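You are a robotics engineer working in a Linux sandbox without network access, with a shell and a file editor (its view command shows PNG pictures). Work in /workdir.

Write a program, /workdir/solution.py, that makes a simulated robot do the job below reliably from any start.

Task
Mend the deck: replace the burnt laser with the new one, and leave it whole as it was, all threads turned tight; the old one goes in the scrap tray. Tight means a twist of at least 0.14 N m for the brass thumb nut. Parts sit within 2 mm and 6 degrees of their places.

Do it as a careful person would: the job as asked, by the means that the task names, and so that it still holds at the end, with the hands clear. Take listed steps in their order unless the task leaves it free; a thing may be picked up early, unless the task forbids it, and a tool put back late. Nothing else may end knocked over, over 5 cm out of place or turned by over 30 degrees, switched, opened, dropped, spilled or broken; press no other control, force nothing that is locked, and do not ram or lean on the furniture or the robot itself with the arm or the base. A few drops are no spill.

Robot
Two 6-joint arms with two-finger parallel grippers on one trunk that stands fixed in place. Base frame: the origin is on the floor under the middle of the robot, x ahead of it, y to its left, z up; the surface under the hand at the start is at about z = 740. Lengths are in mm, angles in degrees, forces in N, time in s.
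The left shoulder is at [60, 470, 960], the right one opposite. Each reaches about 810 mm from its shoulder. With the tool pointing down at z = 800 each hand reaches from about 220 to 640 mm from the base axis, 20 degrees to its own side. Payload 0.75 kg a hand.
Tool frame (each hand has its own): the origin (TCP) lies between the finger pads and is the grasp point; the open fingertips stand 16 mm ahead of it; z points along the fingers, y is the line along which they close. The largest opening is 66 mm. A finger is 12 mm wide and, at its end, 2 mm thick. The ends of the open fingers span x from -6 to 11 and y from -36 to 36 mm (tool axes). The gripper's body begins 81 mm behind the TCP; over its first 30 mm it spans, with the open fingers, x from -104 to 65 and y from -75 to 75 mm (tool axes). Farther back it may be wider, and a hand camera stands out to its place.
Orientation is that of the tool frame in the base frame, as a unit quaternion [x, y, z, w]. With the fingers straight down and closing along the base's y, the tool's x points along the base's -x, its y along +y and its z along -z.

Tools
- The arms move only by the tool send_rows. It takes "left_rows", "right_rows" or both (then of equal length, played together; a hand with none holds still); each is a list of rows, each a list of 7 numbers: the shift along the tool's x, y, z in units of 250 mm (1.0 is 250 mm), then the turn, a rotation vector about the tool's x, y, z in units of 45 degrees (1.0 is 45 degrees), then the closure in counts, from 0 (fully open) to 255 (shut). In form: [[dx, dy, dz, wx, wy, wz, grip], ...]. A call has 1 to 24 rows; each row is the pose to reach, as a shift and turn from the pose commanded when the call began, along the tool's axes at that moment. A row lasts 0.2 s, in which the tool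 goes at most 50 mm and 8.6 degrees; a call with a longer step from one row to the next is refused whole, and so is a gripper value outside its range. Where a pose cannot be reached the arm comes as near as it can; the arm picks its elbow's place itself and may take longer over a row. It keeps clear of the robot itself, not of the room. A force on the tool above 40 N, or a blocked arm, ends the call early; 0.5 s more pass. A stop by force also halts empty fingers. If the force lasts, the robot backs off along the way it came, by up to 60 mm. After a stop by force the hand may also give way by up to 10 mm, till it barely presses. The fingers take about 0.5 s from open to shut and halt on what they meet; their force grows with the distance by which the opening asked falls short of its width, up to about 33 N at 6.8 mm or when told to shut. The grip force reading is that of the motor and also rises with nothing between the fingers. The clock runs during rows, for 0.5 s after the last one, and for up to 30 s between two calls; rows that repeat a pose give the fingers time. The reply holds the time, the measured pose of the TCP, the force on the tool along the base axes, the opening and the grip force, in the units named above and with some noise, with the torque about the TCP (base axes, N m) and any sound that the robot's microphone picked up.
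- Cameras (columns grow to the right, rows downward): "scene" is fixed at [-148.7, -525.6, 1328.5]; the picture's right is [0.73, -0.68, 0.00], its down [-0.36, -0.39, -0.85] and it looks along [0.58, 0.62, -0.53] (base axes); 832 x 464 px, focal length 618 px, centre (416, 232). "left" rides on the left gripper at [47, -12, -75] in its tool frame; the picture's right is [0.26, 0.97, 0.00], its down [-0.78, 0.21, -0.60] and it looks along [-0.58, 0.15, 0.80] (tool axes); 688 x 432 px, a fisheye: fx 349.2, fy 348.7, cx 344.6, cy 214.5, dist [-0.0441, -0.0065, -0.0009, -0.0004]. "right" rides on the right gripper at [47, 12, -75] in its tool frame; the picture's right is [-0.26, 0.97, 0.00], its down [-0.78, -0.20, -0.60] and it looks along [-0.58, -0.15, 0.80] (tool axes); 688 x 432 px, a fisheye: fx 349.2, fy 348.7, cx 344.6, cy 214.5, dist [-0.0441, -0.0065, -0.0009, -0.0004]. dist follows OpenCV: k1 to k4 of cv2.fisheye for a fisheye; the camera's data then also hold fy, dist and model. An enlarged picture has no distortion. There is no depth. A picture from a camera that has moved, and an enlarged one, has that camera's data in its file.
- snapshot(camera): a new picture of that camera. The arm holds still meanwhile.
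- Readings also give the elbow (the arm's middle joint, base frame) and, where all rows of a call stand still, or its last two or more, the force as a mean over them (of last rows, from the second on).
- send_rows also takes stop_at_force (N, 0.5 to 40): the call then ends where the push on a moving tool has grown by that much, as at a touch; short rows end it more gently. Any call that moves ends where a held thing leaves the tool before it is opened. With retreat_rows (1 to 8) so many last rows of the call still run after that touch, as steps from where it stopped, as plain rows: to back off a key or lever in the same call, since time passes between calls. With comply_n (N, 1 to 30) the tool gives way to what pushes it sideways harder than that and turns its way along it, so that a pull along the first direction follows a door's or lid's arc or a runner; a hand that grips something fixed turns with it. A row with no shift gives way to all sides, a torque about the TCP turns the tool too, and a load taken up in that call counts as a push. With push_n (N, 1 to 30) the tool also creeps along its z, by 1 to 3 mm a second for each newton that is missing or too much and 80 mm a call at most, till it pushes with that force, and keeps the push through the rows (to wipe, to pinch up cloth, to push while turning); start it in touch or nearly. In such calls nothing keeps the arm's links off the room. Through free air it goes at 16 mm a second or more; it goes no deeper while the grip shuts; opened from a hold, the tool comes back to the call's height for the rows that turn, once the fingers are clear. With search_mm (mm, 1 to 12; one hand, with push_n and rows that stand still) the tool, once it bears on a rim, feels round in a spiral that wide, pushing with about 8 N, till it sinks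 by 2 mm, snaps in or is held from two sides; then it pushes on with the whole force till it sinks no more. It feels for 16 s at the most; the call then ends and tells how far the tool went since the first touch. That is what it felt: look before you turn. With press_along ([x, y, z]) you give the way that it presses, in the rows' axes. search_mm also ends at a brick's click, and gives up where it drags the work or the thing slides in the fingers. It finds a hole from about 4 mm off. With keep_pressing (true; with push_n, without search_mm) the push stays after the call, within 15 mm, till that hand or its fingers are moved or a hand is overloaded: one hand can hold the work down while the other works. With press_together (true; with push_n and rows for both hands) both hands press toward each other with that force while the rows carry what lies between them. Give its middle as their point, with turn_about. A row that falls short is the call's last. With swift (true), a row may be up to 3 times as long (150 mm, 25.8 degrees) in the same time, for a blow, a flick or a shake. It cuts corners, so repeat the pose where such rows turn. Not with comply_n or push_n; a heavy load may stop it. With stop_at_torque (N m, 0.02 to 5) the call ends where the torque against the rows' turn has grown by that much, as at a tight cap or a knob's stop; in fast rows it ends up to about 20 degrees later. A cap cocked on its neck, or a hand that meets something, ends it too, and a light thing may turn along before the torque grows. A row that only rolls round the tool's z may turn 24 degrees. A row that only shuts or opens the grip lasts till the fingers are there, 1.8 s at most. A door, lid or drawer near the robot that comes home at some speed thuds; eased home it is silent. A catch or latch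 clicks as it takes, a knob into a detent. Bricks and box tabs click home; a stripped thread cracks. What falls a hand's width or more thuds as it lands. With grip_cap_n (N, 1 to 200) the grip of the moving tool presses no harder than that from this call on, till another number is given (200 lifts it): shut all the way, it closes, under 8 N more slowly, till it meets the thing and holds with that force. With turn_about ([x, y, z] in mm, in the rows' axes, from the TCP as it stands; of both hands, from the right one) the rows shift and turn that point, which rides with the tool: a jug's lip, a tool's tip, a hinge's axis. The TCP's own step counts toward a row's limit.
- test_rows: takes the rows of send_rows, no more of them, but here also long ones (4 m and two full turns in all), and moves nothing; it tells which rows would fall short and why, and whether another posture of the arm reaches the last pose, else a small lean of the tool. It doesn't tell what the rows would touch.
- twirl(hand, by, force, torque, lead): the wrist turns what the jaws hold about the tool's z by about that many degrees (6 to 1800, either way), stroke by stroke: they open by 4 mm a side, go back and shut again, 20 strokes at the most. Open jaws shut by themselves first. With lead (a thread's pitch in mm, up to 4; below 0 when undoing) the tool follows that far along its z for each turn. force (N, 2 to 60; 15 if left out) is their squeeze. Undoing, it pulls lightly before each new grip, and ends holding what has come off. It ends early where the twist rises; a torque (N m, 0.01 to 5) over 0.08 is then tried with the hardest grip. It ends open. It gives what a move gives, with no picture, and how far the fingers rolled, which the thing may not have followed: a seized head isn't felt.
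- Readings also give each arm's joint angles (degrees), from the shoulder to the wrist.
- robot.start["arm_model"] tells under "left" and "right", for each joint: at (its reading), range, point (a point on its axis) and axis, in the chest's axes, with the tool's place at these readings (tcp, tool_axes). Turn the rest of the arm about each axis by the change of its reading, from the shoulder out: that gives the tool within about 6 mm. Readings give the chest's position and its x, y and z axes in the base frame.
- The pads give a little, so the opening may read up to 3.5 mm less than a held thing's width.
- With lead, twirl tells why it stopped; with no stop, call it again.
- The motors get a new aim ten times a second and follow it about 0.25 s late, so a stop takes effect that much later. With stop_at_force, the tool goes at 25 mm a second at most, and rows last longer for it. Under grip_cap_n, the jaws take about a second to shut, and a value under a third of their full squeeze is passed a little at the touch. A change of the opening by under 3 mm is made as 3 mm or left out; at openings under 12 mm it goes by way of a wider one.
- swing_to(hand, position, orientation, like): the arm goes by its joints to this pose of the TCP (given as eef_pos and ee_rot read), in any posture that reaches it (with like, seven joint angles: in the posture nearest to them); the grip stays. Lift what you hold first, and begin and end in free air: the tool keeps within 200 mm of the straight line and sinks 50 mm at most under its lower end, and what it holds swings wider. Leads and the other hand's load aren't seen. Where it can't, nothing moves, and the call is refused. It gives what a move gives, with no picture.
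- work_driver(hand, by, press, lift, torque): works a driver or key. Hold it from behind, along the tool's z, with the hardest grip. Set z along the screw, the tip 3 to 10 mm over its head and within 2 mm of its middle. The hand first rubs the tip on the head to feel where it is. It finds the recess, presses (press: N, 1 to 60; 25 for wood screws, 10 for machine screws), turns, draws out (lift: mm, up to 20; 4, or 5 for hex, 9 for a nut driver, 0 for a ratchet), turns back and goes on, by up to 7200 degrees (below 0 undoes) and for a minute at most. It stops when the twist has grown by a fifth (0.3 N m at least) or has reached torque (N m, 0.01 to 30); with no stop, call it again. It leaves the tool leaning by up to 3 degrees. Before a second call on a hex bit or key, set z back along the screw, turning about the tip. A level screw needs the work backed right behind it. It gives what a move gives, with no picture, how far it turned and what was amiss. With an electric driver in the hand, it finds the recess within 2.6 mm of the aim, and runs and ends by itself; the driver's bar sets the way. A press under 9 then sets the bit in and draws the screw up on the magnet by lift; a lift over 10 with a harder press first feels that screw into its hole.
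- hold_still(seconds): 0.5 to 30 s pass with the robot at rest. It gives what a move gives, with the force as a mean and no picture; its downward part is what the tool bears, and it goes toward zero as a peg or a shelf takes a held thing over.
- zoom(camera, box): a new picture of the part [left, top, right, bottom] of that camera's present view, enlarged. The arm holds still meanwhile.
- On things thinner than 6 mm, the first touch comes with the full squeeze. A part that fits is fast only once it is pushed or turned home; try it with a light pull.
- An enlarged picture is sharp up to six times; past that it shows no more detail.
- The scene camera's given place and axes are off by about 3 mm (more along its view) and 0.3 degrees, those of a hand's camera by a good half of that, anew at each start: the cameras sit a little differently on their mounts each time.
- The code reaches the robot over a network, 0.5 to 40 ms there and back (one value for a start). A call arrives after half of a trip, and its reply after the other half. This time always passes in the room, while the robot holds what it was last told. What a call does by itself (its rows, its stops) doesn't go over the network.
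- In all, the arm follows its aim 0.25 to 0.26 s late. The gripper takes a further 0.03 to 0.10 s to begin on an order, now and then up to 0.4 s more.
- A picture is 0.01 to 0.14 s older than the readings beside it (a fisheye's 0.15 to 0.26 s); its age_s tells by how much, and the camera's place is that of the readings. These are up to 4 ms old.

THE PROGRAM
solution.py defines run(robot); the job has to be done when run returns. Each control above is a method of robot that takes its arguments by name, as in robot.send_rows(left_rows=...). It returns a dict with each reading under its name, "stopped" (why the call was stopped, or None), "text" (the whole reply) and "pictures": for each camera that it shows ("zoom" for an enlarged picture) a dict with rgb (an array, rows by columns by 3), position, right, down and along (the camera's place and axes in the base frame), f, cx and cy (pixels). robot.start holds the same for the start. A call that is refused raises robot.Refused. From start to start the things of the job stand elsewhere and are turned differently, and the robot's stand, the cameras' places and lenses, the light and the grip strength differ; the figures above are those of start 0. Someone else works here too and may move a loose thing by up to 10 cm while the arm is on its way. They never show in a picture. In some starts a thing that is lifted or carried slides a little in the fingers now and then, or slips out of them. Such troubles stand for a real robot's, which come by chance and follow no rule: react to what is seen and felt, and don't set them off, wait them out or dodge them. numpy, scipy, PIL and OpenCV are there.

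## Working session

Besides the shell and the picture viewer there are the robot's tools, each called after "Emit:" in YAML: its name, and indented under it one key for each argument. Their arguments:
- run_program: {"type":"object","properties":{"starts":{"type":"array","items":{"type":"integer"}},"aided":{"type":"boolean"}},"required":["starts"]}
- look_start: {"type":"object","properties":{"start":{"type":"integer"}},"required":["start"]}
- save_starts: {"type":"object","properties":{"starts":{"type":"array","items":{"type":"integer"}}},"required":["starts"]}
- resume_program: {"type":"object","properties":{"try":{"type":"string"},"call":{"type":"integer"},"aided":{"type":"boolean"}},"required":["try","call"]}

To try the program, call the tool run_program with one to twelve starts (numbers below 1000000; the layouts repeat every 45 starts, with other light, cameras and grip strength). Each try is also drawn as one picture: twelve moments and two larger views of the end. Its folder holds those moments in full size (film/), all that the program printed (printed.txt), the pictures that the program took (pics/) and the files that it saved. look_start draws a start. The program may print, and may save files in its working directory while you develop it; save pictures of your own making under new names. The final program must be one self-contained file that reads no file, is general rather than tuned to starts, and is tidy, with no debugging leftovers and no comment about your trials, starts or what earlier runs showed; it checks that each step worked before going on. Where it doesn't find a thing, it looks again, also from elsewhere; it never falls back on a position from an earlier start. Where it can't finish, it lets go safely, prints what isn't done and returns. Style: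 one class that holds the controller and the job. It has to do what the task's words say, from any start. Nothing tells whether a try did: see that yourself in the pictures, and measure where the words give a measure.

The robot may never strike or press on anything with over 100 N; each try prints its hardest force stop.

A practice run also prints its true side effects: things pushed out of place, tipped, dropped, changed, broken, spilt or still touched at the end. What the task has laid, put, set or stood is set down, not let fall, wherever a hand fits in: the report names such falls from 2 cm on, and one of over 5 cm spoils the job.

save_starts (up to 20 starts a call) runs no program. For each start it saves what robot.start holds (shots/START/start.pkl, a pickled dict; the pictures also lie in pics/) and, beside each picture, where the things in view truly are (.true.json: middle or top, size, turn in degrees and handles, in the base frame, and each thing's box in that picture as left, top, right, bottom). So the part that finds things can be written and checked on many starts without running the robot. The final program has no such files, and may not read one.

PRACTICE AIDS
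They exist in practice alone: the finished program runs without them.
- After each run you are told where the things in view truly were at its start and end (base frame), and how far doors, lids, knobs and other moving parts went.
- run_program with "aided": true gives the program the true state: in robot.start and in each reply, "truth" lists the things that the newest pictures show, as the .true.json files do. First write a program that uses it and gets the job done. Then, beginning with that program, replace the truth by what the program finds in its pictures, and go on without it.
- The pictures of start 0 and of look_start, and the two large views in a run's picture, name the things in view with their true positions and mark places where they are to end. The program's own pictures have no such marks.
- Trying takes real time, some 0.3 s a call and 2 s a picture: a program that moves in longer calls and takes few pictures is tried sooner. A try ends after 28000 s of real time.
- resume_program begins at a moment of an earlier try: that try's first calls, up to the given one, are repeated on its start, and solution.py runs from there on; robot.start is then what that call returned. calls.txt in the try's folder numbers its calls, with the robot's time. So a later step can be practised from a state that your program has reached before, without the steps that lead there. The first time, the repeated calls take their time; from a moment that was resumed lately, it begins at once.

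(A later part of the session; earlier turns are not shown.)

```bash
cd /workdir && ls && ls dev runs && cat dev/core.py
```

```text
dev
mont.py
pics
runs
shots
solution.py
start0
summ.py
dev:
a2.py
a5.py
ba1.py
ba2.pkl
ba2.py
ba3.py
base.py
core.py
dbg.py
deckviews.pkl
e10.py
e11.py
e12.py
e13.py
e2.py
e3.py
e4.py
e5.py
e6.py
e7.py
e8.py
e9.py
fit.py
kin.py
lab.py
prep1.py
t.py
t1.py
t2.py
t3.py
t4.py
t5.py
vis.py

runs:
002_start1
005_start0
006_start0
007_start0
007_start1
007_start45
007_start5
008_start0
008_start10
008_start12
008_start2
008_start25
008_start5
009_start0
010_start0
011_start0
012_start0
013_start0
014_start0
015_start0
016_start0
017_start0
018_start0
019_start0
from types import SimpleNamespace

import cv2
import numpy as np
from scipy.spatial.transform import Rotation

HANDS = ("left", "right")
DOWN = np.diag([-1.0, 1.0, -1.0])
WARM, GREEN, LIGHT, RED = (1, 0, 0), (-.3, .95, 0), (0, 0, 1), (.7, -.7, 0)
DARK, PALE, ANY = (.5, 0, -.85), (.7, 0, .7), (0, 0, 0)
NEAR, FAR = 1, -1


def turn(axis, degrees):
    return Rotation.from_rotvec(np.asarray(axis, float) * degrees, degrees=True).as_matrix()


def yaw(degrees):
    return turn((0, 0, 1), degrees)


def pitch(degrees):
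    return turn((0, 1, 0), degrees)


def frame(position=(0, 0, 0), rotation=np.eye(3)):
    pose = np.eye(4)
    pose[:3, :3], pose[:3, 3] = rotation, position
    return pose


def apply(pose, points):
    return np.asarray(points, float) @ pose[:3, :3].T + pose[:3, 3]


def rotvec(rotation):
    return Rotation.from_matrix(rotation).as_rotvec(degrees=True)


def blend(a, b, share):
    return frame(a[:3, 3] + share * (b[:3, 3] - a[:3, 3]),
                 a[:3, :3] @ turn(rotvec(a[:3, :3].T @ b[:3, :3]), share))


def raised(pose, height):
    return frame((0, 0, height)) @ pose


inv, norm = np.linalg.inv, np.linalg.norm


def line(a, b, outward, contrast, step=2.0, facing=0):
    """Edge points: place, tangent, outward normal, contrast inside to outside, and the side from which they show."""
    a, b = np.array(a, float), np.array(b, float)
    count = max(2, int(norm(b - a) / step))
    points = a + (b - a) * ((np.arange(count) + .5) / count)[:, None]
    return np.hstack([points, np.tile(np.r_[(b - a) / norm(b - a), outward, contrast, facing], (count, 1))])


def box(x0, x1, y0, y1, z, contrast, step=2.0, cut=0.0, facing=0):
    return np.vstack([line((x0, y0 + cut, z), (x0, y1 - cut, z), (-1, 0, 0), contrast, step, facing),
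                      line((x1, y0 + cut, z), (x1, y1 - cut, z), (1, 0, 0), contrast, step, facing),
                      line((x0 + cut, y0, z), (x1 - cut, y0, z), (0, -1, 0), contrast, step, facing),
                      line((x0 + cut, y1, z), (x1 - cut, y1, z), (0, 1, 0), contrast, step, facing)])


def ring(x, y, z, radius, contrast, count=24, facing=0):
    angle = np.arange(count) * 2 * np.pi / count
    outward = np.c_[np.cos(angle), np.sin(angle), 0 * angle]
    tangent = np.c_[-outward[:, 1], outward[:, 0], 0 * angle]
    return np.hstack([outward * radius + [x, y, z], tangent, outward, np.tile(np.r_[contrast, facing], (count, 1))])


def less(contrast):
    return tuple(-c for c in contrast)


def shown(model, pose):
    towards = inv(pose)[:3, 3] - model[:, :3]
    return model[model[:, 12] * (towards * model[:, 6:9]).sum(1) >= 0]


def features(rgb, blur):
    red, green, blue = cv2.split(cv2.GaussianBlur(rgb.astype(np.float32), (0, 0), blur))
    level = (red + green + blue) / 3 + 25
    return cv2.merge([(red - blue) / level, (1.4 * green - .7 * (red + blue)) / level, .8 * np.log(level)])


def sample(image, pixels):
    flat = pixels.reshape(-1, pixels.shape[-2], 2).astype(np.float32)
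    parts = [cv2.remap(image, flat[k:k + 30000], None, cv2.INTER_LINEAR, borderMode=cv2.BORDER_REPLICATE)
             for k in range(0, len(flat), 30000)]
    return np.concatenate(parts).reshape(pixels.shape[:-1] + image.shape[2:])


def finger_edges(opening):
    edges = []
    for side in (-1, 1):
        y = side * (opening / 2 - .14)
        near, far, outer = np.array([[8.47, y, 14.67], [-1.28, y, 14.67], [8.47, y + side * 2.41, 14.67]])
        back, flank = np.array([-.35, side * .1, -1]), np.array([.2, side * .43, -1])
        edges += [line(near, far, (0, -side, 0), DARK, .6), line(far + back, far + 16 * back, (0, -side, 0), DARK, .8),
                  line(outer + flank, outer + 12 * flank, (1, 0, 1), DARK, .6)]
    return np.vstack(edges)


def laser_edges(stripes, step, *more):
    return np.vstack([box(11, 15.5, -17, 17, 17, stripes, step, .5), box(-15.5, -11, -17, 17, 17, stripes, step, .5),
                      box(-7, 7, -18, -4, 17, WARM, step, .5), box(-10, 10, 1, 17, 17, less(LIGHT), step, .5), *more])


def clip_edges(step):
    sides = [line((x0, y, z), (x1, y, z), (0, np.sign(y), 0), WARM, step, facing) for y in (-7, 7) for x0, x1, z, facing
             in ((-27, -19, 0, NEAR), (-14, 14, 10.7, NEAR), (19, 27, 0, NEAR), (-27, 27, 13, FAR))]
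    ends = [line((x, -5.5, z), (x, 5.5, z), (np.sign(x), 0, 0), WARM, step / 3, facing)
            for x in (-29, 29) for z, facing in ((0, NEAR), (13, FAR))]
    return np.vstack(sides + ends)


def corners(half, top, bottom=0.0):
    return np.array([(x * half[0], y * half[1], z) for x in (-1, 1) for y in (-1, 1) for z in (bottom, top)])


def part(name, edges, rough, step, half, top, grip, seat, entry, doubt):
    return SimpleNamespace(name=name, edges=edges, rough=rough, step=step, half=half, top=top, grip=grip, seat=frame(seat),
                           entry=entry, doubt=doubt, pose=None, seated=True)


CORNERS = [(56 * a, 72 * b) for a in (-1, 1) for b in (-1, 1)]
OUTLINE = np.vstack([box(-73, 73, -86, 86, 22, WARM, 8)] + [ring(x, y, 19, 8, less(WARM), 6) for x, y in CORNERS])
CHASSIS = np.vstack([box(-73, 73, -86, 86, 22, PALE, 3), box(-71, 71, -84, 84, 22, less(LIGHT), 3)]
                    + [ring(x, y, 21.2, 4, PALE) for x, y in CORNERS])
SLED = box(-39, 39, -50, -2, 27, LIGHT, 1.5, 2, FAR)
TOPS = np.vstack([box(-10, 10, -44, -4, 53, WARM), ring(0, 32, 58.5, 7, less(LIGHT))])
DECK = np.vstack([CHASSIS, SLED])


def bridge_edges(step):
    return np.vstack([box(-10, 10, -44, -4, 11, WARM, step), ring(0, 32, 16.5, 7, less(LIGHT), int(36 / step)),
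                      box(-17, 17, -82, 82, 11, PALE, 2 * step, 2, FAR)])


def parts():
    nut = np.vstack([ring(0, 0, 13.4, 10.4, PALE, 72, FAR), ring(0, 0, 14, 2.85, ANY, 30),
                     ring(0, 0, 14, 9.8, ANY, 48, NEAR), ring(0, 0, 13.4, 10.4, ANY, 48, NEAR)])
    nuts = [part(name + " nut", nut, ring(0, 0, 13.4, 10.4, WARM), 1.5, (11, 11), 14, (0, 0, 19.5), (0, y, 53), 9, (3, 3, 3, .5, .5, .01))
            for name, y in (("right", -70), ("left", 70))]
    bridge = part("bridge", bridge_edges(1.5), bridge_edges(4), 2.5, (17, 82), 16.5, (2.5, 2, 18), (0, 0, 42), 12, (4, 4, 4, 3, 3, 3))
    clip = part("clip", clip_edges(1), clip_edges(4), 2, (29, 7), 13, (2.5, 0, 19), (0, -36, 27), 7, (3, 3, 3, 1.5, 1.5, 4))
    lens = (-.9, 0, .4)
    burnt = part("burnt laser", laser_edges(RED, 1), laser_edges(RED, 4), 1.8, (16, 19), 17, (2.5, 1, 25.5), (0, -26, 20), 7, (4, 4, 4, 5, 5, 5))
    new = part("new laser", laser_edges(GREEN, 1, ring(0, 9, 17.3, 4.5, lens)), laser_edges(GREEN, 4, ring(0, 9, 17.3, 4.5, lens, 8)),
               1.8, (16, 19), 17, (2.5, 1, 25.5), (0, -26, 20), 7, (4, 4, 4, 5, 5, 5))
    new.seated = False
    return nuts, bridge, clip, burnt, new


class Core:
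    def __init__(self, robot):
        self.robot, self.state = robot, robot.start
        self.sign = {"left": np.array([-1, 1, 1, -1, 1, -1.]), "right": np.ones(6)}
        self.shoulder = {"left": np.array([60, 470, 960.]), "right": np.array([60, -470, 960.])}
        self.aim = {h: None for h in HANDS}
        self.grip = {h: 0 for h in HANDS}
        self.mount = {h: frame((47.1, s * 12.5, -75.9), Rotation.from_matrix(np.array(
            [[-.2577 * s, .9662, 0], [-.7755, -.2068 * s, -.5965], [-.5768, -.1526 * s, .8025]]).T).as_matrix())
            for h, s in (("left", -1), ("right", 1))}
        self.lens = {h: dict(f=349.2, fy=348.7, cx=344.6, cy=214.5, dist=[-0.0441, -0.0065, -0.0009, -0.0004]) for h in HANDS}
        for h in HANDS:
            if h in robot.start["pictures"]:
                self.lens[h] = robot.start["pictures"][h]
        self.offset = {h: np.zeros(6) for h in HANDS}
        self.rested = True
        self.play = {h: np.array([[-.05, .3, -.3, -.25, -.25, -.15], [.15, 3., .4, .25, .35, .2]]) for h in HANDS}
        self.deck = None
        self.nuts, self.bridge, self.clip, self.burnt, self.new = parts()
        self.parts = [*self.nuts, self.bridge, self.clip, self.burnt, self.new]
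        self.held = {h: None for h in HANDS}
        self.hold = {h: None for h in HANDS}

    # ---- kinematics
    def forward(self, hand, q):
        rotation = yaw(q[0])
        point = self.shoulder[hand] + rotation @ pitch(q[1]) @ [60, 0, 300]
        rotation = rotation @ pitch(q[1] + q[2])
        point = point + 300 * rotation[:, 2]
        rotation = rotation @ yaw(q[3]) @ pitch(q[4]) @ yaw(q[5])
        return frame(point + 199.7 * rotation[:, 2], rotation)

    def inverse(self, hand, pose):
        upper, fore, crank = np.hypot(300, 60), 300.0, np.arctan2(60, 300)
        x, y, z = pose[:3, 3] - 199.7 * pose[:3, 2] - self.shoulder[hand]
        bend = np.arccos(np.clip((x * x + y * y + z * z - upper ** 2 - fore ** 2) / (2 * upper * fore), -1, 1))
        lift = np.arctan2(np.hypot(x, y), z) - np.arctan2(fore * np.sin(bend), upper + fore * np.cos(bend))
        q = np.degrees([np.arctan2(y, x), lift - crank, bend + crank])
        rest = (yaw(q[0]) @ pitch(q[1] + q[2])).T @ pose[:3, :3]
        return np.r_[q, np.degrees([np.arctan2(rest[1, 2], rest[0, 2]), np.arccos(rest[2, 2]),
                                    np.arctan2(rest[2, 1], -rest[2, 0])])]

    def reading(self, hand):
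        return frame(self.state[hand + "_eef_pos"], Rotation.from_quat(self.state[hand + "_ee_rot"]).as_matrix())

    def joints(self, hand):
        return self.inverse(hand, self.reading(hand))

    def tool(self, hand):
        return self.forward(hand, self.joints(hand) + self.offset[hand])

    def learn_offset(self, hand, true):
        self.offset[hand] = (self.inverse(hand, true) - self.joints(hand) + 180) % 360 - 180

    # ---- motion
    def call(self, name, **arguments):
        self.state = getattr(self.robot, name)(**arguments)
        self.rested = name == "hold_still"
        return self.state

    def anchor(self, hand):
        q = self.joints(hand) - self.play[hand].mean(0)
        q[2] = max(q[2], 17)
        pose = self.forward(hand, q)
        self.call("swing_to", hand=hand, position=pose[:3, 3].tolist(),
                  orientation=Rotation.from_matrix(pose[:3, :3]).as_quat().tolist(), like=self.state[hand + "_joint angles"])
        self.aim[hand] = q

    def send(self, hand, aims, **options):
        """Plays joint aims, one per row."""
        if self.aim[hand] is None:
            self.anchor(hand)
        path, last = [], self.aim[hand]
        for q in aims:
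            q = np.array(q, float)
            q[2] = max(q[2], 15)
            step = inv(self.forward(hand, last)) @ self.forward(hand, q)
            count = int(max(norm(step[:3, 3]) / 42, norm(rotvec(step[:3, :3])) / 7.8)) + 1
            path += [last + (q - last) * k / count for k in range(1, count + 1)]
            last = q
        for first in range(0, len(path), 24):
            origin = inv(self.forward(hand, self.aim[hand]))
            steps = [origin @ self.forward(hand, q) for q in path[first:first + 24]]
            rows = [[*(s[:3, 3] / 250), *(rotvec(s[:3, :3]) / 45), self.grip[hand]] for s in steps]
            self.call("send_rows", **{hand + "_rows": np.array(rows).tolist()}, **options)
            if self.state["stopped"] or {"push_n", "comply_n"} & set(options):
                self.aim[hand] = None
                return False
            self.aim[hand] = path[first:first + 24][-1]
        return True

    def roll(self, hand, angle, opening=None, pace=23.9, **options):
        """Sets the jaws, then turns the wrist alone to this joint angle."""
        if self.aim[hand] is None:
            self.anchor(hand)
        if opening is not None:
            self.grip[hand] = 255 * (1 - opening / 66)
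        change = angle - self.aim[hand][5]
        count = min(int(abs(change) / pace) + 1, 23)
        rows = [[0, 0, 0, 0, 0, change * k / count / 45, self.grip[hand]] for k in range(opening is None, count + 1)]
        self.call("send_rows", **{hand + "_rows": rows}, **options)
        self.aim[hand] = None if self.state["stopped"] else np.r_[self.aim[hand][:5], angle]
        return not self.state["stopped"]

    def lead(self, hand, wanted, change, least):
        """The aim that brings each joint to its wanted angle despite its friction."""
        low, high = self.play[hand]
        idle = np.clip(wanted - self.aim[hand], low + .3 * (high - low), high - .3 * (high - low))
        return wanted - np.where(change > least, low, np.where(change < -least, high, idle))

    def glide(self, hand, goal, step=25.0, ease=False, **options):
        if self.aim[hand] is None:
            self.anchor(hand)
        first, last = self.joints(hand), self.inverse(hand, goal) - self.offset[hand]
        start, end = (self.forward(hand, np.r_[q[:5], 0]) for q in (first, last))
        count = int(max(norm(end[:3, 3] - start[:3, 3]) / step, norm((last - first)[3:]) / 7.5)) + 1
        aims, before = [], first
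        for share in np.arange(1, count + 1) / count:
            q = self.inverse(hand, blend(start, end, share))
            q[5] = first[5] + share * (last[5] - first[5])
            aims.append(self.lead(hand, q, q - before, .15 / count))
            before = q
        return self.send(hand, aims + self.easing(hand, aims[-1], last) * ease, **options)

    def easing(self, hand, aim, reached):
        """Rows that wait for the arm, then take the strain off the shoulder so that it does not creep on."""
        return [aim, np.r_[aim[0], reached[1] - self.play[hand][:, 1].mean(), aim[2:]]]

    def jacobian(self, hand, q, point):
        pose = self.forward(hand, q)
        columns = []
        for nudge in np.eye(6) * .01:
            moved = self.forward(hand, q + nudge)
            columns.append(np.r_[apply(moved, point) - apply(pose, point), rotvec(moved[:3, :3] @ pose[:3, :3].T)] / .01)
        return np.array(columns).T

    def miss(self, hand, goal, point):
        tool = self.tool(hand)
        return np.r_[apply(goal, point) - apply(tool, point), rotvec(goal[:3, :3] @ tool[:3, :3].T)]

    def settle(self, hand, goal, across=.6, height=1.0, angle=1.0, point=(0, 0, 10), tries=8):
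        if self.aim[hand] is None:
            self.anchor(hand)
        scale = 1 / np.array([across, across, height, angle, angle, angle])
        least = np.array([.02, .05, .25, .25, .22, .25])
        extra = np.zeros(6)
        for attempt in range(tries + 1):
            miss = self.miss(hand, goal, point) * scale
            if max(norm(miss[:2]), abs(miss[2]), norm(miss[3:])) <= 1 or attempt == tries:
                break
            q = self.joints(hand)
            slope = self.jacobian(hand, q + self.offset[hand], point) * scale[:, None]
            best = None
            for frozen in range(16):
                free = np.array([1, 1] + [frozen >> k & 1 for k in range(4)], bool)
                change = np.zeros(6)
                part = slope[:, free]
                change[free] = np.linalg.solve(part.T @ part + .02 * np.eye(free.sum()), part.T @ miss)
                jumps = np.where(free, np.maximum(.38 - np.abs(change), .12), 0) * [0, 0, 1, 1, 1, 1]
                cost = norm(miss - slope @ change) ** 2 + norm(slope * jumps) ** 2
                if best is None or cost < best[0]:
                    best = cost, change
            change = best[1]
            moving = np.abs(change) > np.array([.02, .04, .01, .01, .01, .01])
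            way = np.sign(change) * moving
            aim = self.lead(hand, q + change * moving, way, .5) + np.where(extra * way > 0, extra, 0)
            self.send(hand, [aim])
            moved = self.joints(hand) - q
            stuck = moving & (moved * way < .4 * np.abs(change))
            extra = np.where(stuck, np.where(extra * way > 0, extra, 0) + way * np.array([.06, .3, .12, .12, .12, .1]), 0)
            for j in np.flatnonzero(moving & ~stuck & (np.abs(moved) > .08)):
                edge = self.play[hand][int(way[j] < 0)]
                edge[j] += (.6 if j < 2 else .15) * (q[j] + moved[j] - aim[j] - edge[j])
        self.trace("settle", hand, attempt, self.miss(hand, goal, point))
        return attempt < tries

    def jaws(self, hand, opening, **options):
        self.grip[hand] = float(np.clip(255 * (1 - opening / 66), 0, 255))
        if self.aim[hand] is None:
            self.anchor(hand)
        self.send(hand, [self.lead(hand, self.joints(hand), np.zeros(6), 1)], **options)
        return self.state[hand + "_gripper_width"]

    def trace(self, *a):
        print("%6.1f" % self.state["time"], *[np.round(v, 2) if isinstance(v, (np.ndarray, float)) else v for v in a])

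    # ---- vision
    def zoom(self, hand, points, margin=10):
        """An enlarged picture of these points, given in the tool frame."""
        if not self.rested:
            self.call("hold_still", seconds=.5)
        lens, local = self.lens[hand], apply(inv(self.mount[hand]), points)
        radius = np.maximum(norm(local[:, :2], axis=1), 1e-6)
        angle = np.minimum(np.arctan2(radius, local[:, 2]), .85)
        angle = angle * (1 + sum(k * angle ** (2 * i + 2) for i, k in enumerate(lens["dist"])))
        pixels = local[:, :2] * (angle / radius)[:, None] * [lens["f"], lens["fy"]] + [lens["cx"], lens["cy"]]
        low = np.clip(pixels.min(0) - margin, [100, 0], [500, 340])
        high = np.clip(pixels.max(0) + margin, low + 80, [590, 432])
        view = dict(self.robot.zoom(camera=hand, box=[int(v) for v in (*low, *high)])["pictures"]["zoom"])
        view["smooth"] = features(view["rgb"], .8)
        view["hidden"] = np.zeros(view["rgb"].shape[:2], np.uint8)
        view["hand"], view["pose"] = hand, self.tool(hand) @ self.mount[hand]
        half = self.state[hand + "_gripper_width"] / 2
        for side in (-1, 1):
            hull = [(x, side * (half + y), z) for x, y, z in ((9.5, -.7, 15.5), (-2.3, -.7, 15.5), (9.5, 3, 15.5),
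                    (20, -.7, -40), (-22, -.7, -40), (20, 28, -40), (-22, 28, -40))]
            self.hide(view, apply(inv(self.mount[hand]), hull))
        return view

    def hide(self, view, corners):
        outline = cv2.convexHull(np.clip(self.project(view, corners), -3e4, 3e4).astype(np.int32))
        cv2.fillConvexPoly(view["hidden"], outline, 1)

    @staticmethod
    def project(view, points):
        centre = np.array([view["cx"] - .5, view["cy"] - .5], points.dtype)
        return points[..., :2] / np.maximum(points[..., 2:], 1) * float(view["f"]) + centre

    def match_edges(self, view, model, pose, spread):
        points = apply(pose, model[:, :3])
        pixels = self.project(view, points)
        along = self.project(view, points + .1 * model[:, 3:6] @ pose[:3, :3].T) - pixels
        outward = self.project(view, points + .1 * model[:, 6:9] @ pose[:3, :3].T) - pixels
        normal = np.c_[-along[:, 1], along[:, 0]] / (norm(along, axis=1, keepdims=True) + 1e-9)
        normal *= np.sign((outward * normal).sum(1))[:, None]
        size = np.array(view["hidden"].shape[::-1])
        column, row = np.clip(pixels, 0, size - 1).astype(int).T
        seen = (points[:, 2] > 20) & ((pixels > 3) & (pixels < size - 4)).all(1) & (view["hidden"][row, column] == 0)
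        reach = int(2.5 * spread + 3)
        steps = np.arange(-reach, reach + 1.0)
        profile = sample(view["smooth"], pixels[:, None] + steps[:, None] * normal[:, None])
        fall, contrast = (profile[:, :-2] - profile[:, 2:]) / 2, model[:, None, 9:12]
        fall = np.where(contrast.any(2), (fall * contrast).sum(2), .7 * norm(fall, axis=2))
        before, peak, after = fall[:, :-2], fall[:, 1:-1], fall[:, 2:]
        strength = np.where((peak >= before) & (peak > after) & (peak > .012), peak, 0)
        shift = steps[2:-2] + np.clip(.5 * (before - after) / np.minimum(before - 2 * peak + after, -1e-6), -.5, .5)
        quality = strength / (strength + .04) * np.exp(-.5 * (shift / spread) ** 2)
        best = np.arange(len(model)), quality.argmax(1)
        return points, normal, shift[best], quality[best] * seen, seen

    def fit(self, view, model, pose, slack, doubt):
        """pose: model to camera; slack in px; doubt: sd of shift (mm) and turn (deg) in model axes."""
        centre, model = model[:, :3].mean(0), shown(model, pose)
        stiffness = np.diag(1 / (np.array(doubt, float) * [1, 1, 1, *[np.pi / 180] * 3]) ** 2)
        total = np.zeros(6)
        for spread in [*np.geomspace(slack, 1.2, 2 + int(2.5 * np.log(slack))), 1.2]:
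            points, normal, shift, quality, _ = self.match_edges(view, model, pose, spread)
            depth = np.maximum(points[:, 2:], 1)
            pull = np.c_[normal, -(normal * points[:, :2]).sum(1, keepdims=True) / depth] * view["f"] / depth @ pose[:3, :3]
            slope = np.hstack([pull, np.cross(model[:, :3] - centre, pull)])
            change = np.zeros(6)
            for _ in range(3):
                weight = quality / (1 + ((shift - slope @ change) / (.5 * spread)) ** 2) / 8
                change = np.linalg.solve(slope.T @ (slope * weight[:, None]) + stiffness,
                                         slope.T @ (weight * shift) - stiffness @ total)
            total += change
            rotation = Rotation.from_rotvec(change[3:]).as_matrix()
            pose = pose @ frame(change[:3] + centre - rotation @ centre, rotation)
        *_, quality, seen = self.match_edges(view, model, pose, 1.5)
        return pose, quality.sum() / max(seen.sum(), 30)

    def search(self, view, model, pose, reach, swing, step, count=4):
        """The likeliest poses of a model within reach (mm) and swing (degrees) of pose, in the model's own plane."""
        centre = model[:, :3].mean(0) * [1, 1, 0]
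        scale = view["f"] / norm(apply(pose, centre))
        image = features(view["rgb"], max(.8, .35 * step * scale))
        clear = np.pad(1 - view["hidden"][1:-1, 1:-1], 1).astype(np.float32)
        xs, ys = (np.arange(-(r // step), r // step + 1) * step for r in np.broadcast_to(reach, 2))
        shifts = np.stack(np.meshgrid(xs, ys, [0], indexing="ij"), -1).reshape(-1, 3)
        moved = (shifts @ pose[:3, :3].T).astype(np.float32)[:, None]
        pace = np.degrees(step / norm(model[:, :2] - centre[:2], axis=1).max())
        angles = np.arange(-(swing // pace), swing // pace + 1) * pace
        scores = []
        for angle in angles:
            turned = pose @ frame(centre, yaw(angle)) @ frame(-centre)
            edges = shown(model, turned)
            inner, outer = (self.project(view, moved + apply(turned, edges[:, :3] + side * step * edges[:, 6:9]).astype(np.float32))
                            for side in (-.8, .8))
            contrast = ((sample(image, inner) - sample(image, outer)) * edges[:, 9:12].astype(np.float32)).sum(2)
            seen = sample(clear, inner) * sample(clear, outer)
            scores.append(((np.clip(contrast / .3, -1, 1) * seen).sum(1) / (seen.sum(1) + .25 * len(edges))))
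        scores, found = np.array(scores), []
        for _ in range(count):
            a, s = np.unravel_index(scores.argmax(), scores.shape)
            if scores[a, s] > 0:
                found.append((pose @ frame(shifts[s] + centre, yaw(angles[a])) @ frame(-centre), scores[a, s]))
            scores[np.ix_(np.abs(angles - angles[a]) < 2.5 * pace, norm(shifts - shifts[s], axis=1) < 2.5 * step)] = 0
        return found

    def calibrate(self, hand):
        edges = finger_edges(self.state[hand + "_gripper_width"])
        view = self.zoom(hand, edges[:, :3], 14)
        view["hidden"][:] = 0
        pose, score = self.fit(view, edges, inv(self.mount[hand]), 25, (4, 4, 4, .01, .01, .01))
        self.trace("calib", hand, score, inv(pose)[:3, 3] - self.mount[hand][:3, 3])
        self.mount[hand] = inv(pose)
        return score

    def look(self, hand, points, margin=8):
        return self.zoom(hand, apply(inv(self.tool(hand)), points), margin)

    def place_of(self, thing):
        for hand in HANDS:
            if self.held[hand] is thing:
                return self.tool(hand) @ self.hold[hand]
        return self.deck @ thing.seat if thing.seated else thing.pose

    def behind(self, view, things):
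        view = dict(view, hidden=view["hidden"].copy())
        for thing in things:
            self.hide(view, apply(inv(view["pose"]) @ self.place_of(thing), corners(np.add(thing.half, 1), thing.top)))
        return view

    def see_deck(self, hand, reach=8):
        """Fits the deck in a picture and learns from it where the hand truly is."""
        view = self.look(hand, apply(self.deck, corners((73, 86), 22, 22)), 8 + reach / 2)
        clear = self.behind(view, [p for p in self.parts if p is self.held[hand] or p.seated and p is self.bridge])
        guess = inv(view["pose"]) @ self.deck
        wide = reach > 8
        starts = [pose for pose, _ in self.search(clear, OUTLINE, guess, reach, 8 if wide else 3, 4, 3)] + [guess]
        pose, score = max((self.fit(clear, DECK, start, 14, (10, 10, 10, 4, 4, 4) if wide else (5, 5, 5, 1, 1, 2)) for start in starts),
                          key=lambda result: result[1])
        true, before = self.deck @ inv(pose) @ inv(self.mount[hand]), self.tool(hand)
        self.trace("deck", hand, score, true[:3, 3] - before[:3, 3], rotvec(true[:3, :3] @ before[:3, :3].T))
        if score < .45:
            return None
        self.learn_offset(hand, true)
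        view["pose"] = self.deck @ inv(pose)
        return view

    def detect(self, view, thing, guess, reach, swing):
        start = inv(view["pose"]) @ guess
        starts = [pose for pose, _ in self.search(view, thing.rough, start, reach, swing * (not thing.name.endswith("nut")), thing.step)]
        slack = max(3.0, .7 * thing.step * view["f"] / norm(start[:3, 3]))
        pose, score = max((self.fit(view, thing.edges, start, slack, thing.doubt) for start in starts + [start]), key=lambda result: result[1])
        pose = view["pose"] @ pose
        error = inv(guess) @ pose
        self.trace("see", thing.name, score, error[:3, 3], rotvec(error[:3, :3]))
        return pose if score > .45 else None

    def see(self, hand, thing, reach=8, swing=8):
        guess = self.place_of(thing)
        view = self.look(hand, apply(guess, corners(np.add(thing.half, reach), thing.top)))
        if thing is self.held[hand]:
            view["hidden"][:] = 0
        pose = self.detect(view, thing, guess, reach, swing)
        if pose is not None:
            thing.pose = pose
            if thing is self.held[hand]:
                self.hold[hand] = inv(self.tool(hand)) @ pose
        return pose

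    # ---- handling
    def grasp(self, thing, side):
        """The tool's pose in the frame of a part that it grips."""
        along, y, z = thing.grip
        return frame((0, y, z), yaw(side) @ DOWN) @ frame((-along, 0, 0))

    def over(self, pose, height):
        return raised(pose, self.deck[2, 3] + height - pose[2, 3])

    def pick(self, hand, thing, side):
        grasp = self.grasp(thing, side)
        self.grip[hand] = max(0, 255 * (1 - (2 * thing.half[0] + 11) / 66))
        self.glide(hand, self.over(self.place_of(thing) @ grasp, 100))
        self.see_deck(hand) if thing.seated else self.see(hand, thing, 12)
        self.glide(hand, raised(self.place_of(thing) @ grasp, thing.top - thing.grip[2] + 21), 12)
        self.see_deck(hand) if thing.seated else self.see(hand, thing)
        goal = self.place_of(thing) @ grasp
        self.glide(hand, raised(goal, 1), 5, ease=True)
        self.settle(hand, goal, 1, 1.2, 1.2, tries=4)
        width = self.jaws(hand, 0)
        self.hold[hand] = inv(self.tool(hand)) @ self.place_of(thing)
        self.held[hand], thing.seated = thing, False
        self.glide(hand, raised(self.tool(hand), 15), 4)
        self.see(hand, thing)
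        self.trace("holds", width, self.hold[hand][:3, 3], rotvec((grasp @ self.hold[hand])[:3, :3]))
        self.glide(hand, self.over(self.tool(hand), 100))

    def depth(self, hand):
        """How far the held part is above its seat."""
        thing = self.held[hand]
        return (inv(self.deck @ thing.seat) @ self.place_of(thing))[2, 3]

    def offer(self, hand):
        """Lines the held part up over its seat and lowers it till it has entered."""
        thing = self.held[hand]
        seat = self.deck @ thing.seat @ frame(rotation=yaw(self.spin))

        def goal(height):
            return raised(seat, height) @ inv(self.hold[hand])

        self.glide(hand, self.over(goal(0), 105))
        self.see(hand, thing)
        self.see_deck(hand)
        self.glide(hand, goal(thing.entry + 6), 6, ease=True)
        for _ in range(4):
            self.see_deck(hand)
            entry = self.inverse(hand, goal(thing.entry - 1))
            lever = norm(seat[:2, 3] - self.shoulder[hand][:2])
            hover = self.forward(hand, entry - [0, np.degrees(4.5 / lever), 0, 0, 0, 0])
            point = self.hold[hand][:3, 3]
            if norm(self.miss(hand, hover, point)[:2]) < .5:
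                break
            self.settle(hand, hover, .45, 1.3, .9, point)
        self.trace("hover", self.miss(hand, hover, point))
        for share in (1, 3):
            wanted = self.joints(hand)
            wanted[1] += np.degrees((self.depth(hand) - thing.entry + share) / lever)
            self.send(hand, [self.lead(hand, wanted, np.array([0, 1, 0, 0, 0, 0]), .5)] * 2)
            self.trace("arc", self.miss(hand, goal(0), point))
        return goal
```

```bash
cd /workdir && cat dev/dbg.py && for i in 8 9 10 11 12 13; do echo "#### e$i"; cat dev/e$i.py; done
```

```text
import pickle
np.set_printoptions(precision=2, suppress=True, linewidth=200)
class Dev(Core):
    views = []
    def zoom(s, hand, points, margin=10):
        v = Core.zoom(s, hand, points, margin)
        s.views.append(dict({k: v[k] for k in v if k not in ('smooth',)}, tool=s.tool(hand), mount=s.mount[hand].copy(), read=s.reading(hand), t=s.state['time'], width=s.state[hand+'_gripper_width'], truth=s.state.get('truth')))
        return v
    def save(s):
        pickle.dump((s.views, {k: getattr(s, k) for k in ('aim', 'grip', 'mount', 'offset', 'play', 'deck', 'nuts', 'bridge', 'clip', 'burnt', 'new', 'parts', 'held', 'hold')}), open('log.pkl', 'wb'))
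    def load(s, run):
        for k, v in pickle.load(open(f'/workdir/runs/{run}/log.pkl', 'rb'))[1].items(): setattr(s, k, v)
    def tell(s, tag, h):
        r = s.state
        print('%6.1f' % r['time'], tag, 'tool', s.tool(h)[:3, 3], 'q', s.joints(h), 'F', r[h+'_ft_force'], 'T', r[h+'_torque'], 'w', r[h+'_gripper_width'], r[h+'_grasp_force'], r['stopped'])
        extra = [l for l in r['text'].split('\n') if not l.startswith(('time', 'left_', 'right_', 'chest', 'left joints', 'right joints'))]
        if extra: print('      ', extra)
    def truth(s, *names):
        r = s.robot.snapshot(camera='scene')
        out = [t for t in r['truth'] if 'centre' in t and any(n in t['name'] for n in names) and not ('thumb' in names and t['centre'][2] < 770)]
        print('   truth', [(t['name'][:9], t['centre'], t['yaw'], t['tilt']) for t in out])
        return out
    def look_deck(s, h, model=CHASSIS, wide=False, learn=True):
        v = s.zoom(h, apply(inv(s.tool(h)) @ s.deck, CHASSIS[:, :3]), 25 if wide else 8)
        P = inv(v['pose']) @ s.deck
        c = [T for T, _ in s.search(v, OUTLINE, P, 40 if wide else 12, 8, 4)] + [P]
        best = max((s.fit(v, model, T, 14, (10, 10, 10, 4, 4, 4) if wide else (5, 5, 5, 1, 1, 2)) for T in c), key=lambda r: r[1])
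        true = s.deck @ inv(best[0]) @ inv(s.mount[h]); old = s.tool(h)
        s.trace('look', h, best[1], true[:3, 3] - old[:3, 3], rotvec(true[:3, :3] @ old[:3, :3].T), 'at', (inv(s.deck) @ true)[:3, 3])
        if learn: s.learn_offset(h, true)
        s.views[-1]['tool'] = true; s.views[-1]['T'] = best[0]; s.views[-1]['score'] = best[1]
        return v
    def close_up(s, h, r=20):
        return s.zoom(h, [(-r, -r, 10), (r, r, 10), (r, -r, 10), (-r, r, 10)])
#### e8
def run(robot):
    d=Dev(robot)
    try:
        D=np.array(d.truth('drive deck')[0]['centre']); D[2]=748; d.deck=frame(D)
        at=lambda x,y,z,a=0: d.deck@frame((x,y,z),yaw(a)@DOWN)
        d.glide('left',frame((280,300,1000),DOWN))
        h='right'
        d.glide(h,at(-100,-150,130)); d.calibrate(h)
        d.glide(h,at(0,-30,160)); d.look_deck(h,np.vstack([CHASSIS,TOPS]),True); print(d.offset[h])
        d.glide(h,at(0,-70,100,90)); d.jaws(h,36); d.look_deck(h); print(d.offset[h])
        d.glide(h,at(0,-70,74,90),step=6)
        d.settle(h,at(0,-70,73,90),tries=4); d.look_deck(h); d.settle(h,at(0,-70,73,90),tries=4); d.tell('down',h); print(d.offset[h])
        for k in range(10):
            d.roll(h,168)
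            R=d.tool(h)[:3,:3]; g=at(0,-70,73+.9*k,np.degrees(np.arctan2(-R[1,0],-R[0,0])))
            d.settle(h,g,across=1,tries=3)
            d.jaws(h,0)
            d.roll(h,-168); d.tell('roll',h)
            d.close_up(h); d.truth('nut','deck')
            if k<9: d.jaws(h,30)
        d.glide(h,raised(d.tool(h),25),step=5); d.tell('up',h); d.close_up(h); d.truth('nut','deck')
    finally: d.save()
#### e9
def run(robot):
    d=Dev(robot); d.load('012_start0')
    try:
        at=lambda x,y,z,a=0: d.deck@frame((x,y,z),yaw(a)@DOWN)
        def heading(h):
            R=d.tool(h)[:3,:3]; return np.degrees(np.arctan2(-R[1,0],-R[0,0]))
        h='right'
        d.glide(h,at(-120,-140,104,45)); d.close_up(h)
        d.glide(h,at(-120,-140,21,45),step=12); d.tell('down',h); d.close_up(h)
        d.jaws(h,40); d.close_up(h); d.glide(h,at(-120,-140,60,45)); d.close_up(h,30); d.glide(h,at(-120,-140,120,0)); d.close_up(h,40)
        d.glide(h,frame((280,-300,1000),DOWN)); d.jaws(h,66)
        h='left'
        d.glide(h,at(-120,100,130)); d.calibrate(h)
        d.glide(h,at(0,30,160)); d.look_deck(h,np.vstack([CHASSIS,TOPS]),True); print(d.offset[h])
        d.glide(h,at(0,70,100,-90)); d.jaws(h,32); d.look_deck(h)
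        d.glide(h,at(0,70,75,-90),step=6); d.look_deck(h)
        for k in range(7):
            try: d.roll(h,168,30,pace=48,swift=True)
            except robot.Refused as e: print(e); d.roll(h,168,30)
            d.tell('back',h)
            d.settle(h,at(0,70,74+.9*k,heading(h)),across=1.2,height=1.5,angle=1.5,tries=3)
            d.roll(h,-168,0)
        d.glide(h,raised(d.tool(h),25),step=5); d.close_up(h); d.truth('nut','deck')
        d.glide(h,at(-120,130,104,-45)); d.glide(h,at(-120,130,20,-45),step=12); d.tell('down',h); d.close_up(h)
        d.jaws(h,40); d.glide(h,at(-120,130,60,-45)); d.close_up(h,30); d.glide(h,frame((280,300,1000),DOWN))
        d.truth('nut','deck')
        h='right'
        d.glide(h,at(0,0,150,90)); d.jaws(h,50); d.look_deck(h); d.glide(h,at(0,0,90,90)); d.look_deck(h); d.close_up(h,40)
        d.glide(h,at(0,0,58,90),step=8); d.settle(h,at(0,0,57,90),tries=4); d.look_deck(h); d.close_up(h,40)
        d.jaws(h,0); d.tell('grip',h); d.close_up(h,40); d.truth('bridge','deck')
        d.glide(h,raised(d.tool(h),30),step=4); d.tell('up',h); d.look_deck(h); d.truth('bridge','deck')
    finally: d.save()
#### e10
def run(robot):
    d=Dev(robot); d.load('013_start0')
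    try:
        at=lambda x,y,z,a=0: d.deck@frame((x,y,z),yaw(a)@DOWN)
        def shot(h,x0,x1,y0,y1,z0=20,z1=40):
            d.zoom(h,apply(inv(d.tool(h))@d.deck,[(x,y,z) for x in (x0,x1) for y in (y0,y1) for z in (z0,z1)]),4)
        def views(h,poses):
            for p in poses:
                d.glide(h,at(*p)); d.look_deck(h); shot(h,-40,40,-52,5)
        h='right'
        d.close_up(h,45)
        d.glide(h,at(-125,0,90,90)); d.close_up(h,45)
        d.glide(h,at(-125,0,14,90),step=10); d.tell('down',h); d.truth('bridge')
        d.jaws(h,66); d.glide(h,at(-125,0,60,90)); d.close_up(h,60); d.glide(h,at(-125,20,130,90)); d.close_up(h,70); d.truth('bridge')
        views(h,[(0,-10,110,90),(0,-26,100,0),(0,-26,100,180),(0,-36,70,90)])
        d.glide(h,at(0,-32.4,46,90),step=6); d.settle(h,at(0,-32.4,45,90),tries=3); d.look_deck(h); shot(h,-40,40,-52,5)
        d.jaws(h,0); d.tell('grip',h); shot(h,-40,40,-52,5); d.truth('clip','deck')
        for k in range(3):
            d.glide(h,raised(d.tool(h),6),step=3); d.tell('up',h); d.truth('clip','deck')
        d.glide(h,at(0,-36,100,90)); d.look_deck(h); d.close_up(h,35); d.truth('clip','deck')
        d.glide(h,at(-35,-122,100,90)); d.close_up(h,35); d.glide(h,at(-35,-122,17,90),step=10); d.tell('down',h)
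        d.jaws(h,66); d.glide(h,at(-35,-122,50,90)); d.close_up(h,40); d.glide(h,at(-35,-122,100,90)); d.close_up(h,50); d.truth('clip')
        views(h,[(0,-10,110,90),(0,-26,100,0),(0,-26,70,90)])
        d.jaws(h,42); d.glide(h,at(0,-22,46,90),step=6); d.settle(h,at(0,-22,45,90),tries=3); d.look_deck(h); shot(h,-40,40,-52,5)
        d.jaws(h,0); d.tell('grip',h); shot(h,-40,40,-52,5); d.truth('burnt','deck')
        d.glide(h,at(0,-26,70,90),step=4); d.tell('up',h); d.look_deck(h); shot(h,-40,40,-52,5); d.truth('burnt','deck')
        d.glide(h,at(0,-26,100,90)); d.close_up(h,30); d.glide(h,at(60,-114,100,90)); d.glide(h,at(60,-114,24,90),step=10); d.tell('down',h)
        d.jaws(h,50); d.glide(h,at(60,-114,100,90)); d.close_up(h,40); d.jaws(h,66)
        views(h,[(0,-10,110,90),(0,-26,100,0),(0,-26,100,180),(0,-26,60,90)])
        d.glide(h,at(0,-26,120,90)); d.glide(h,frame((345,-270,850),yaw(35)@DOWN)); d.close_up(h,45); d.glide(h,frame((345,-270,800),yaw(35)@DOWN)); d.close_up(h,35); d.truth('laser')
    finally: d.save()
#### e11
def run(robot):
    d=Dev(robot); d.load('014_start0')
    try:
        for p in d.parts: p.seated=False
        d.new.pose=frame((345,-270,748),yaw(-55)); d.clip.pose=frame((329,-167,748)); d.bridge.pose=frame((239,-47,748))
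        d.nuts[0].pose=frame((245,-186,748)); d.nuts[1].pose=frame((244,91,748)); d.burnt.pose=frame((423,-158,748))
        h='right'; d.spin=0
        for p,n in ((d.new,'new'),(d.clip,'clip'),(d.bridge,'bridge')):
            d.pick(h,p,90); d.truth(n)
            goal=d.offer(h); d.tell('in',h); d.truth(n,'deck')
            d.glide(h,goal(-1.5),2); d.tell('down',h); print(d.depth(h)); d.truth(n,'deck')
            if p is d.clip:
                for f in (4,8,14):
                    d.send(h,[d.aim[h]]*5,push_n=f) if d.aim[h] is not None else d.call('send_rows',right_rows=[[0,0,0,0,0,0,255]]*5,push_n=f)
                    d.tell('push',h); print(d.depth(h)); d.truth(n,'deck')
            d.see_deck(h); d.see(h,p); print(d.depth(h))
            d.jaws(h,min(66,2*p.half[0]+7)); d.held[h]=None; p.seated=True
            d.glide(h,raised(d.tool(h),20),6); d.see_deck(h); d.see(h,p); d.truth(n,'deck')
            d.glide(h,d.over(d.tool(h),100))
    finally: d.save()
#### e12
def run(robot):
    d=Dev(robot); d.load('015_start0')
    def heading(h):
        R=d.tool(h)[:3,:3]; return np.degrees(np.arctan2(-R[1,0],-R[0,0]))
    try:
        h='right'; d.spin=0; d.aim[h]=None; d.bridge.seated=False; d.bridge.pose=frame((239,-47,748)); d.grip[h]=255
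        for f in (18,22,26,30):
            d.call('send_rows',right_rows=[[0,0,0,0,0,0,255]]*7,push_n=f)
            d.tell('push',h); d.truth('clip')
            if 'heard' in d.state['text']: break
        d.jaws(h,66); d.glide(h,raised(d.tool(h),20),6); d.see_deck(h); d.see(h,d.clip); d.glide(h,d.over(d.tool(h),100))
        p=d.bridge; d.pick(h,p,90); goal=d.offer(h); d.glide(h,goal(-1.5),2); d.jaws(h,44); d.held[h]=None; p.seated=True
        d.glide(h,d.over(d.tool(h),100),12)
        p=d.nuts[0]; d.pick(h,p,90); goal=d.offer(h); d.tell('in',h); d.truth('nut')
        d.glide(h,goal(4),2); d.tell('down',h); d.see_deck(h); d.see(h,p); print(d.depth(h)); d.truth('nut')
        d.roll(h,-168); d.tell('back',h); print(d.depth(h))
        for k in range(9):
            ok=d.roll(h,168,0,stop_at_torque=.1); d.tell('fwd',h); t=d.truth('nut','deck')
            if not ok: break
            d.roll(h,-168,30); d.see_deck(h)
            d.settle(h,d.deck@frame((0,-70,53+19.5+max(0,4.5-.93*k)),yaw(heading(h))@DOWN),across=1,height=1.5,angle=1.5,tries=3)
    finally: d.save()
#### e13
def run(robot):
    d=Dev(robot); d.load('016_start0')
    h='right'; d.grip[h]=255; d.aim[h]=None; d.held[h]=None
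    def heading(h):
        R=d.tool(h)[:3,:3]; return np.degrees(np.arctan2(-R[1,0],-R[0,0]))
    def say(tag):
        r=d.state; T=robot.snapshot(camera='scene')['truth']
        t=[t for t in T if 'thumb' in t['name'] and t['centre'][2]>770][0]; k=[t for t in T if 'deck' in t['name']][0]
        print(tag,'q6 %.1f'%d.joints(h)[5],'Fz',r[h+'_ft_force'][2],'Tz %.2f'%(d.reading(h)[:3,2]@r[h+'_torque']),'w',r[h+'_gripper_width'],t['centre'][2],t['yaw'],k['centre'][:2],k['yaw'],r.get('heard') or '',r['stopped'] or '')
        return d.reading(h)[:3,2]@r[h+'_torque']
    d.see_deck(h); d.anchor(h)
    d.roll(h,168); say('first')
    for k in range(5):
        d.roll(h,-168,30)
        d.settle(h,d.deck@frame((0,-70,53+19.5+max(0,4.-.93*k)),yaw(heading(h))@DOWN),across=1,height=1.5,angle=1.5,tries=3)
        if k<4: d.roll(h,168,0); say('stroke')
    d.roll(h,-168+190,0); say('part')
    for k in range(28):
        d.roll(h,d.aim[h][5]+5)
        if say('%.0f'%d.aim[h][5])>.27: break
    print([k for k in d.call('hold_still',seconds=1)]); say('still')
    d.jaws(h,30); say('open')
```

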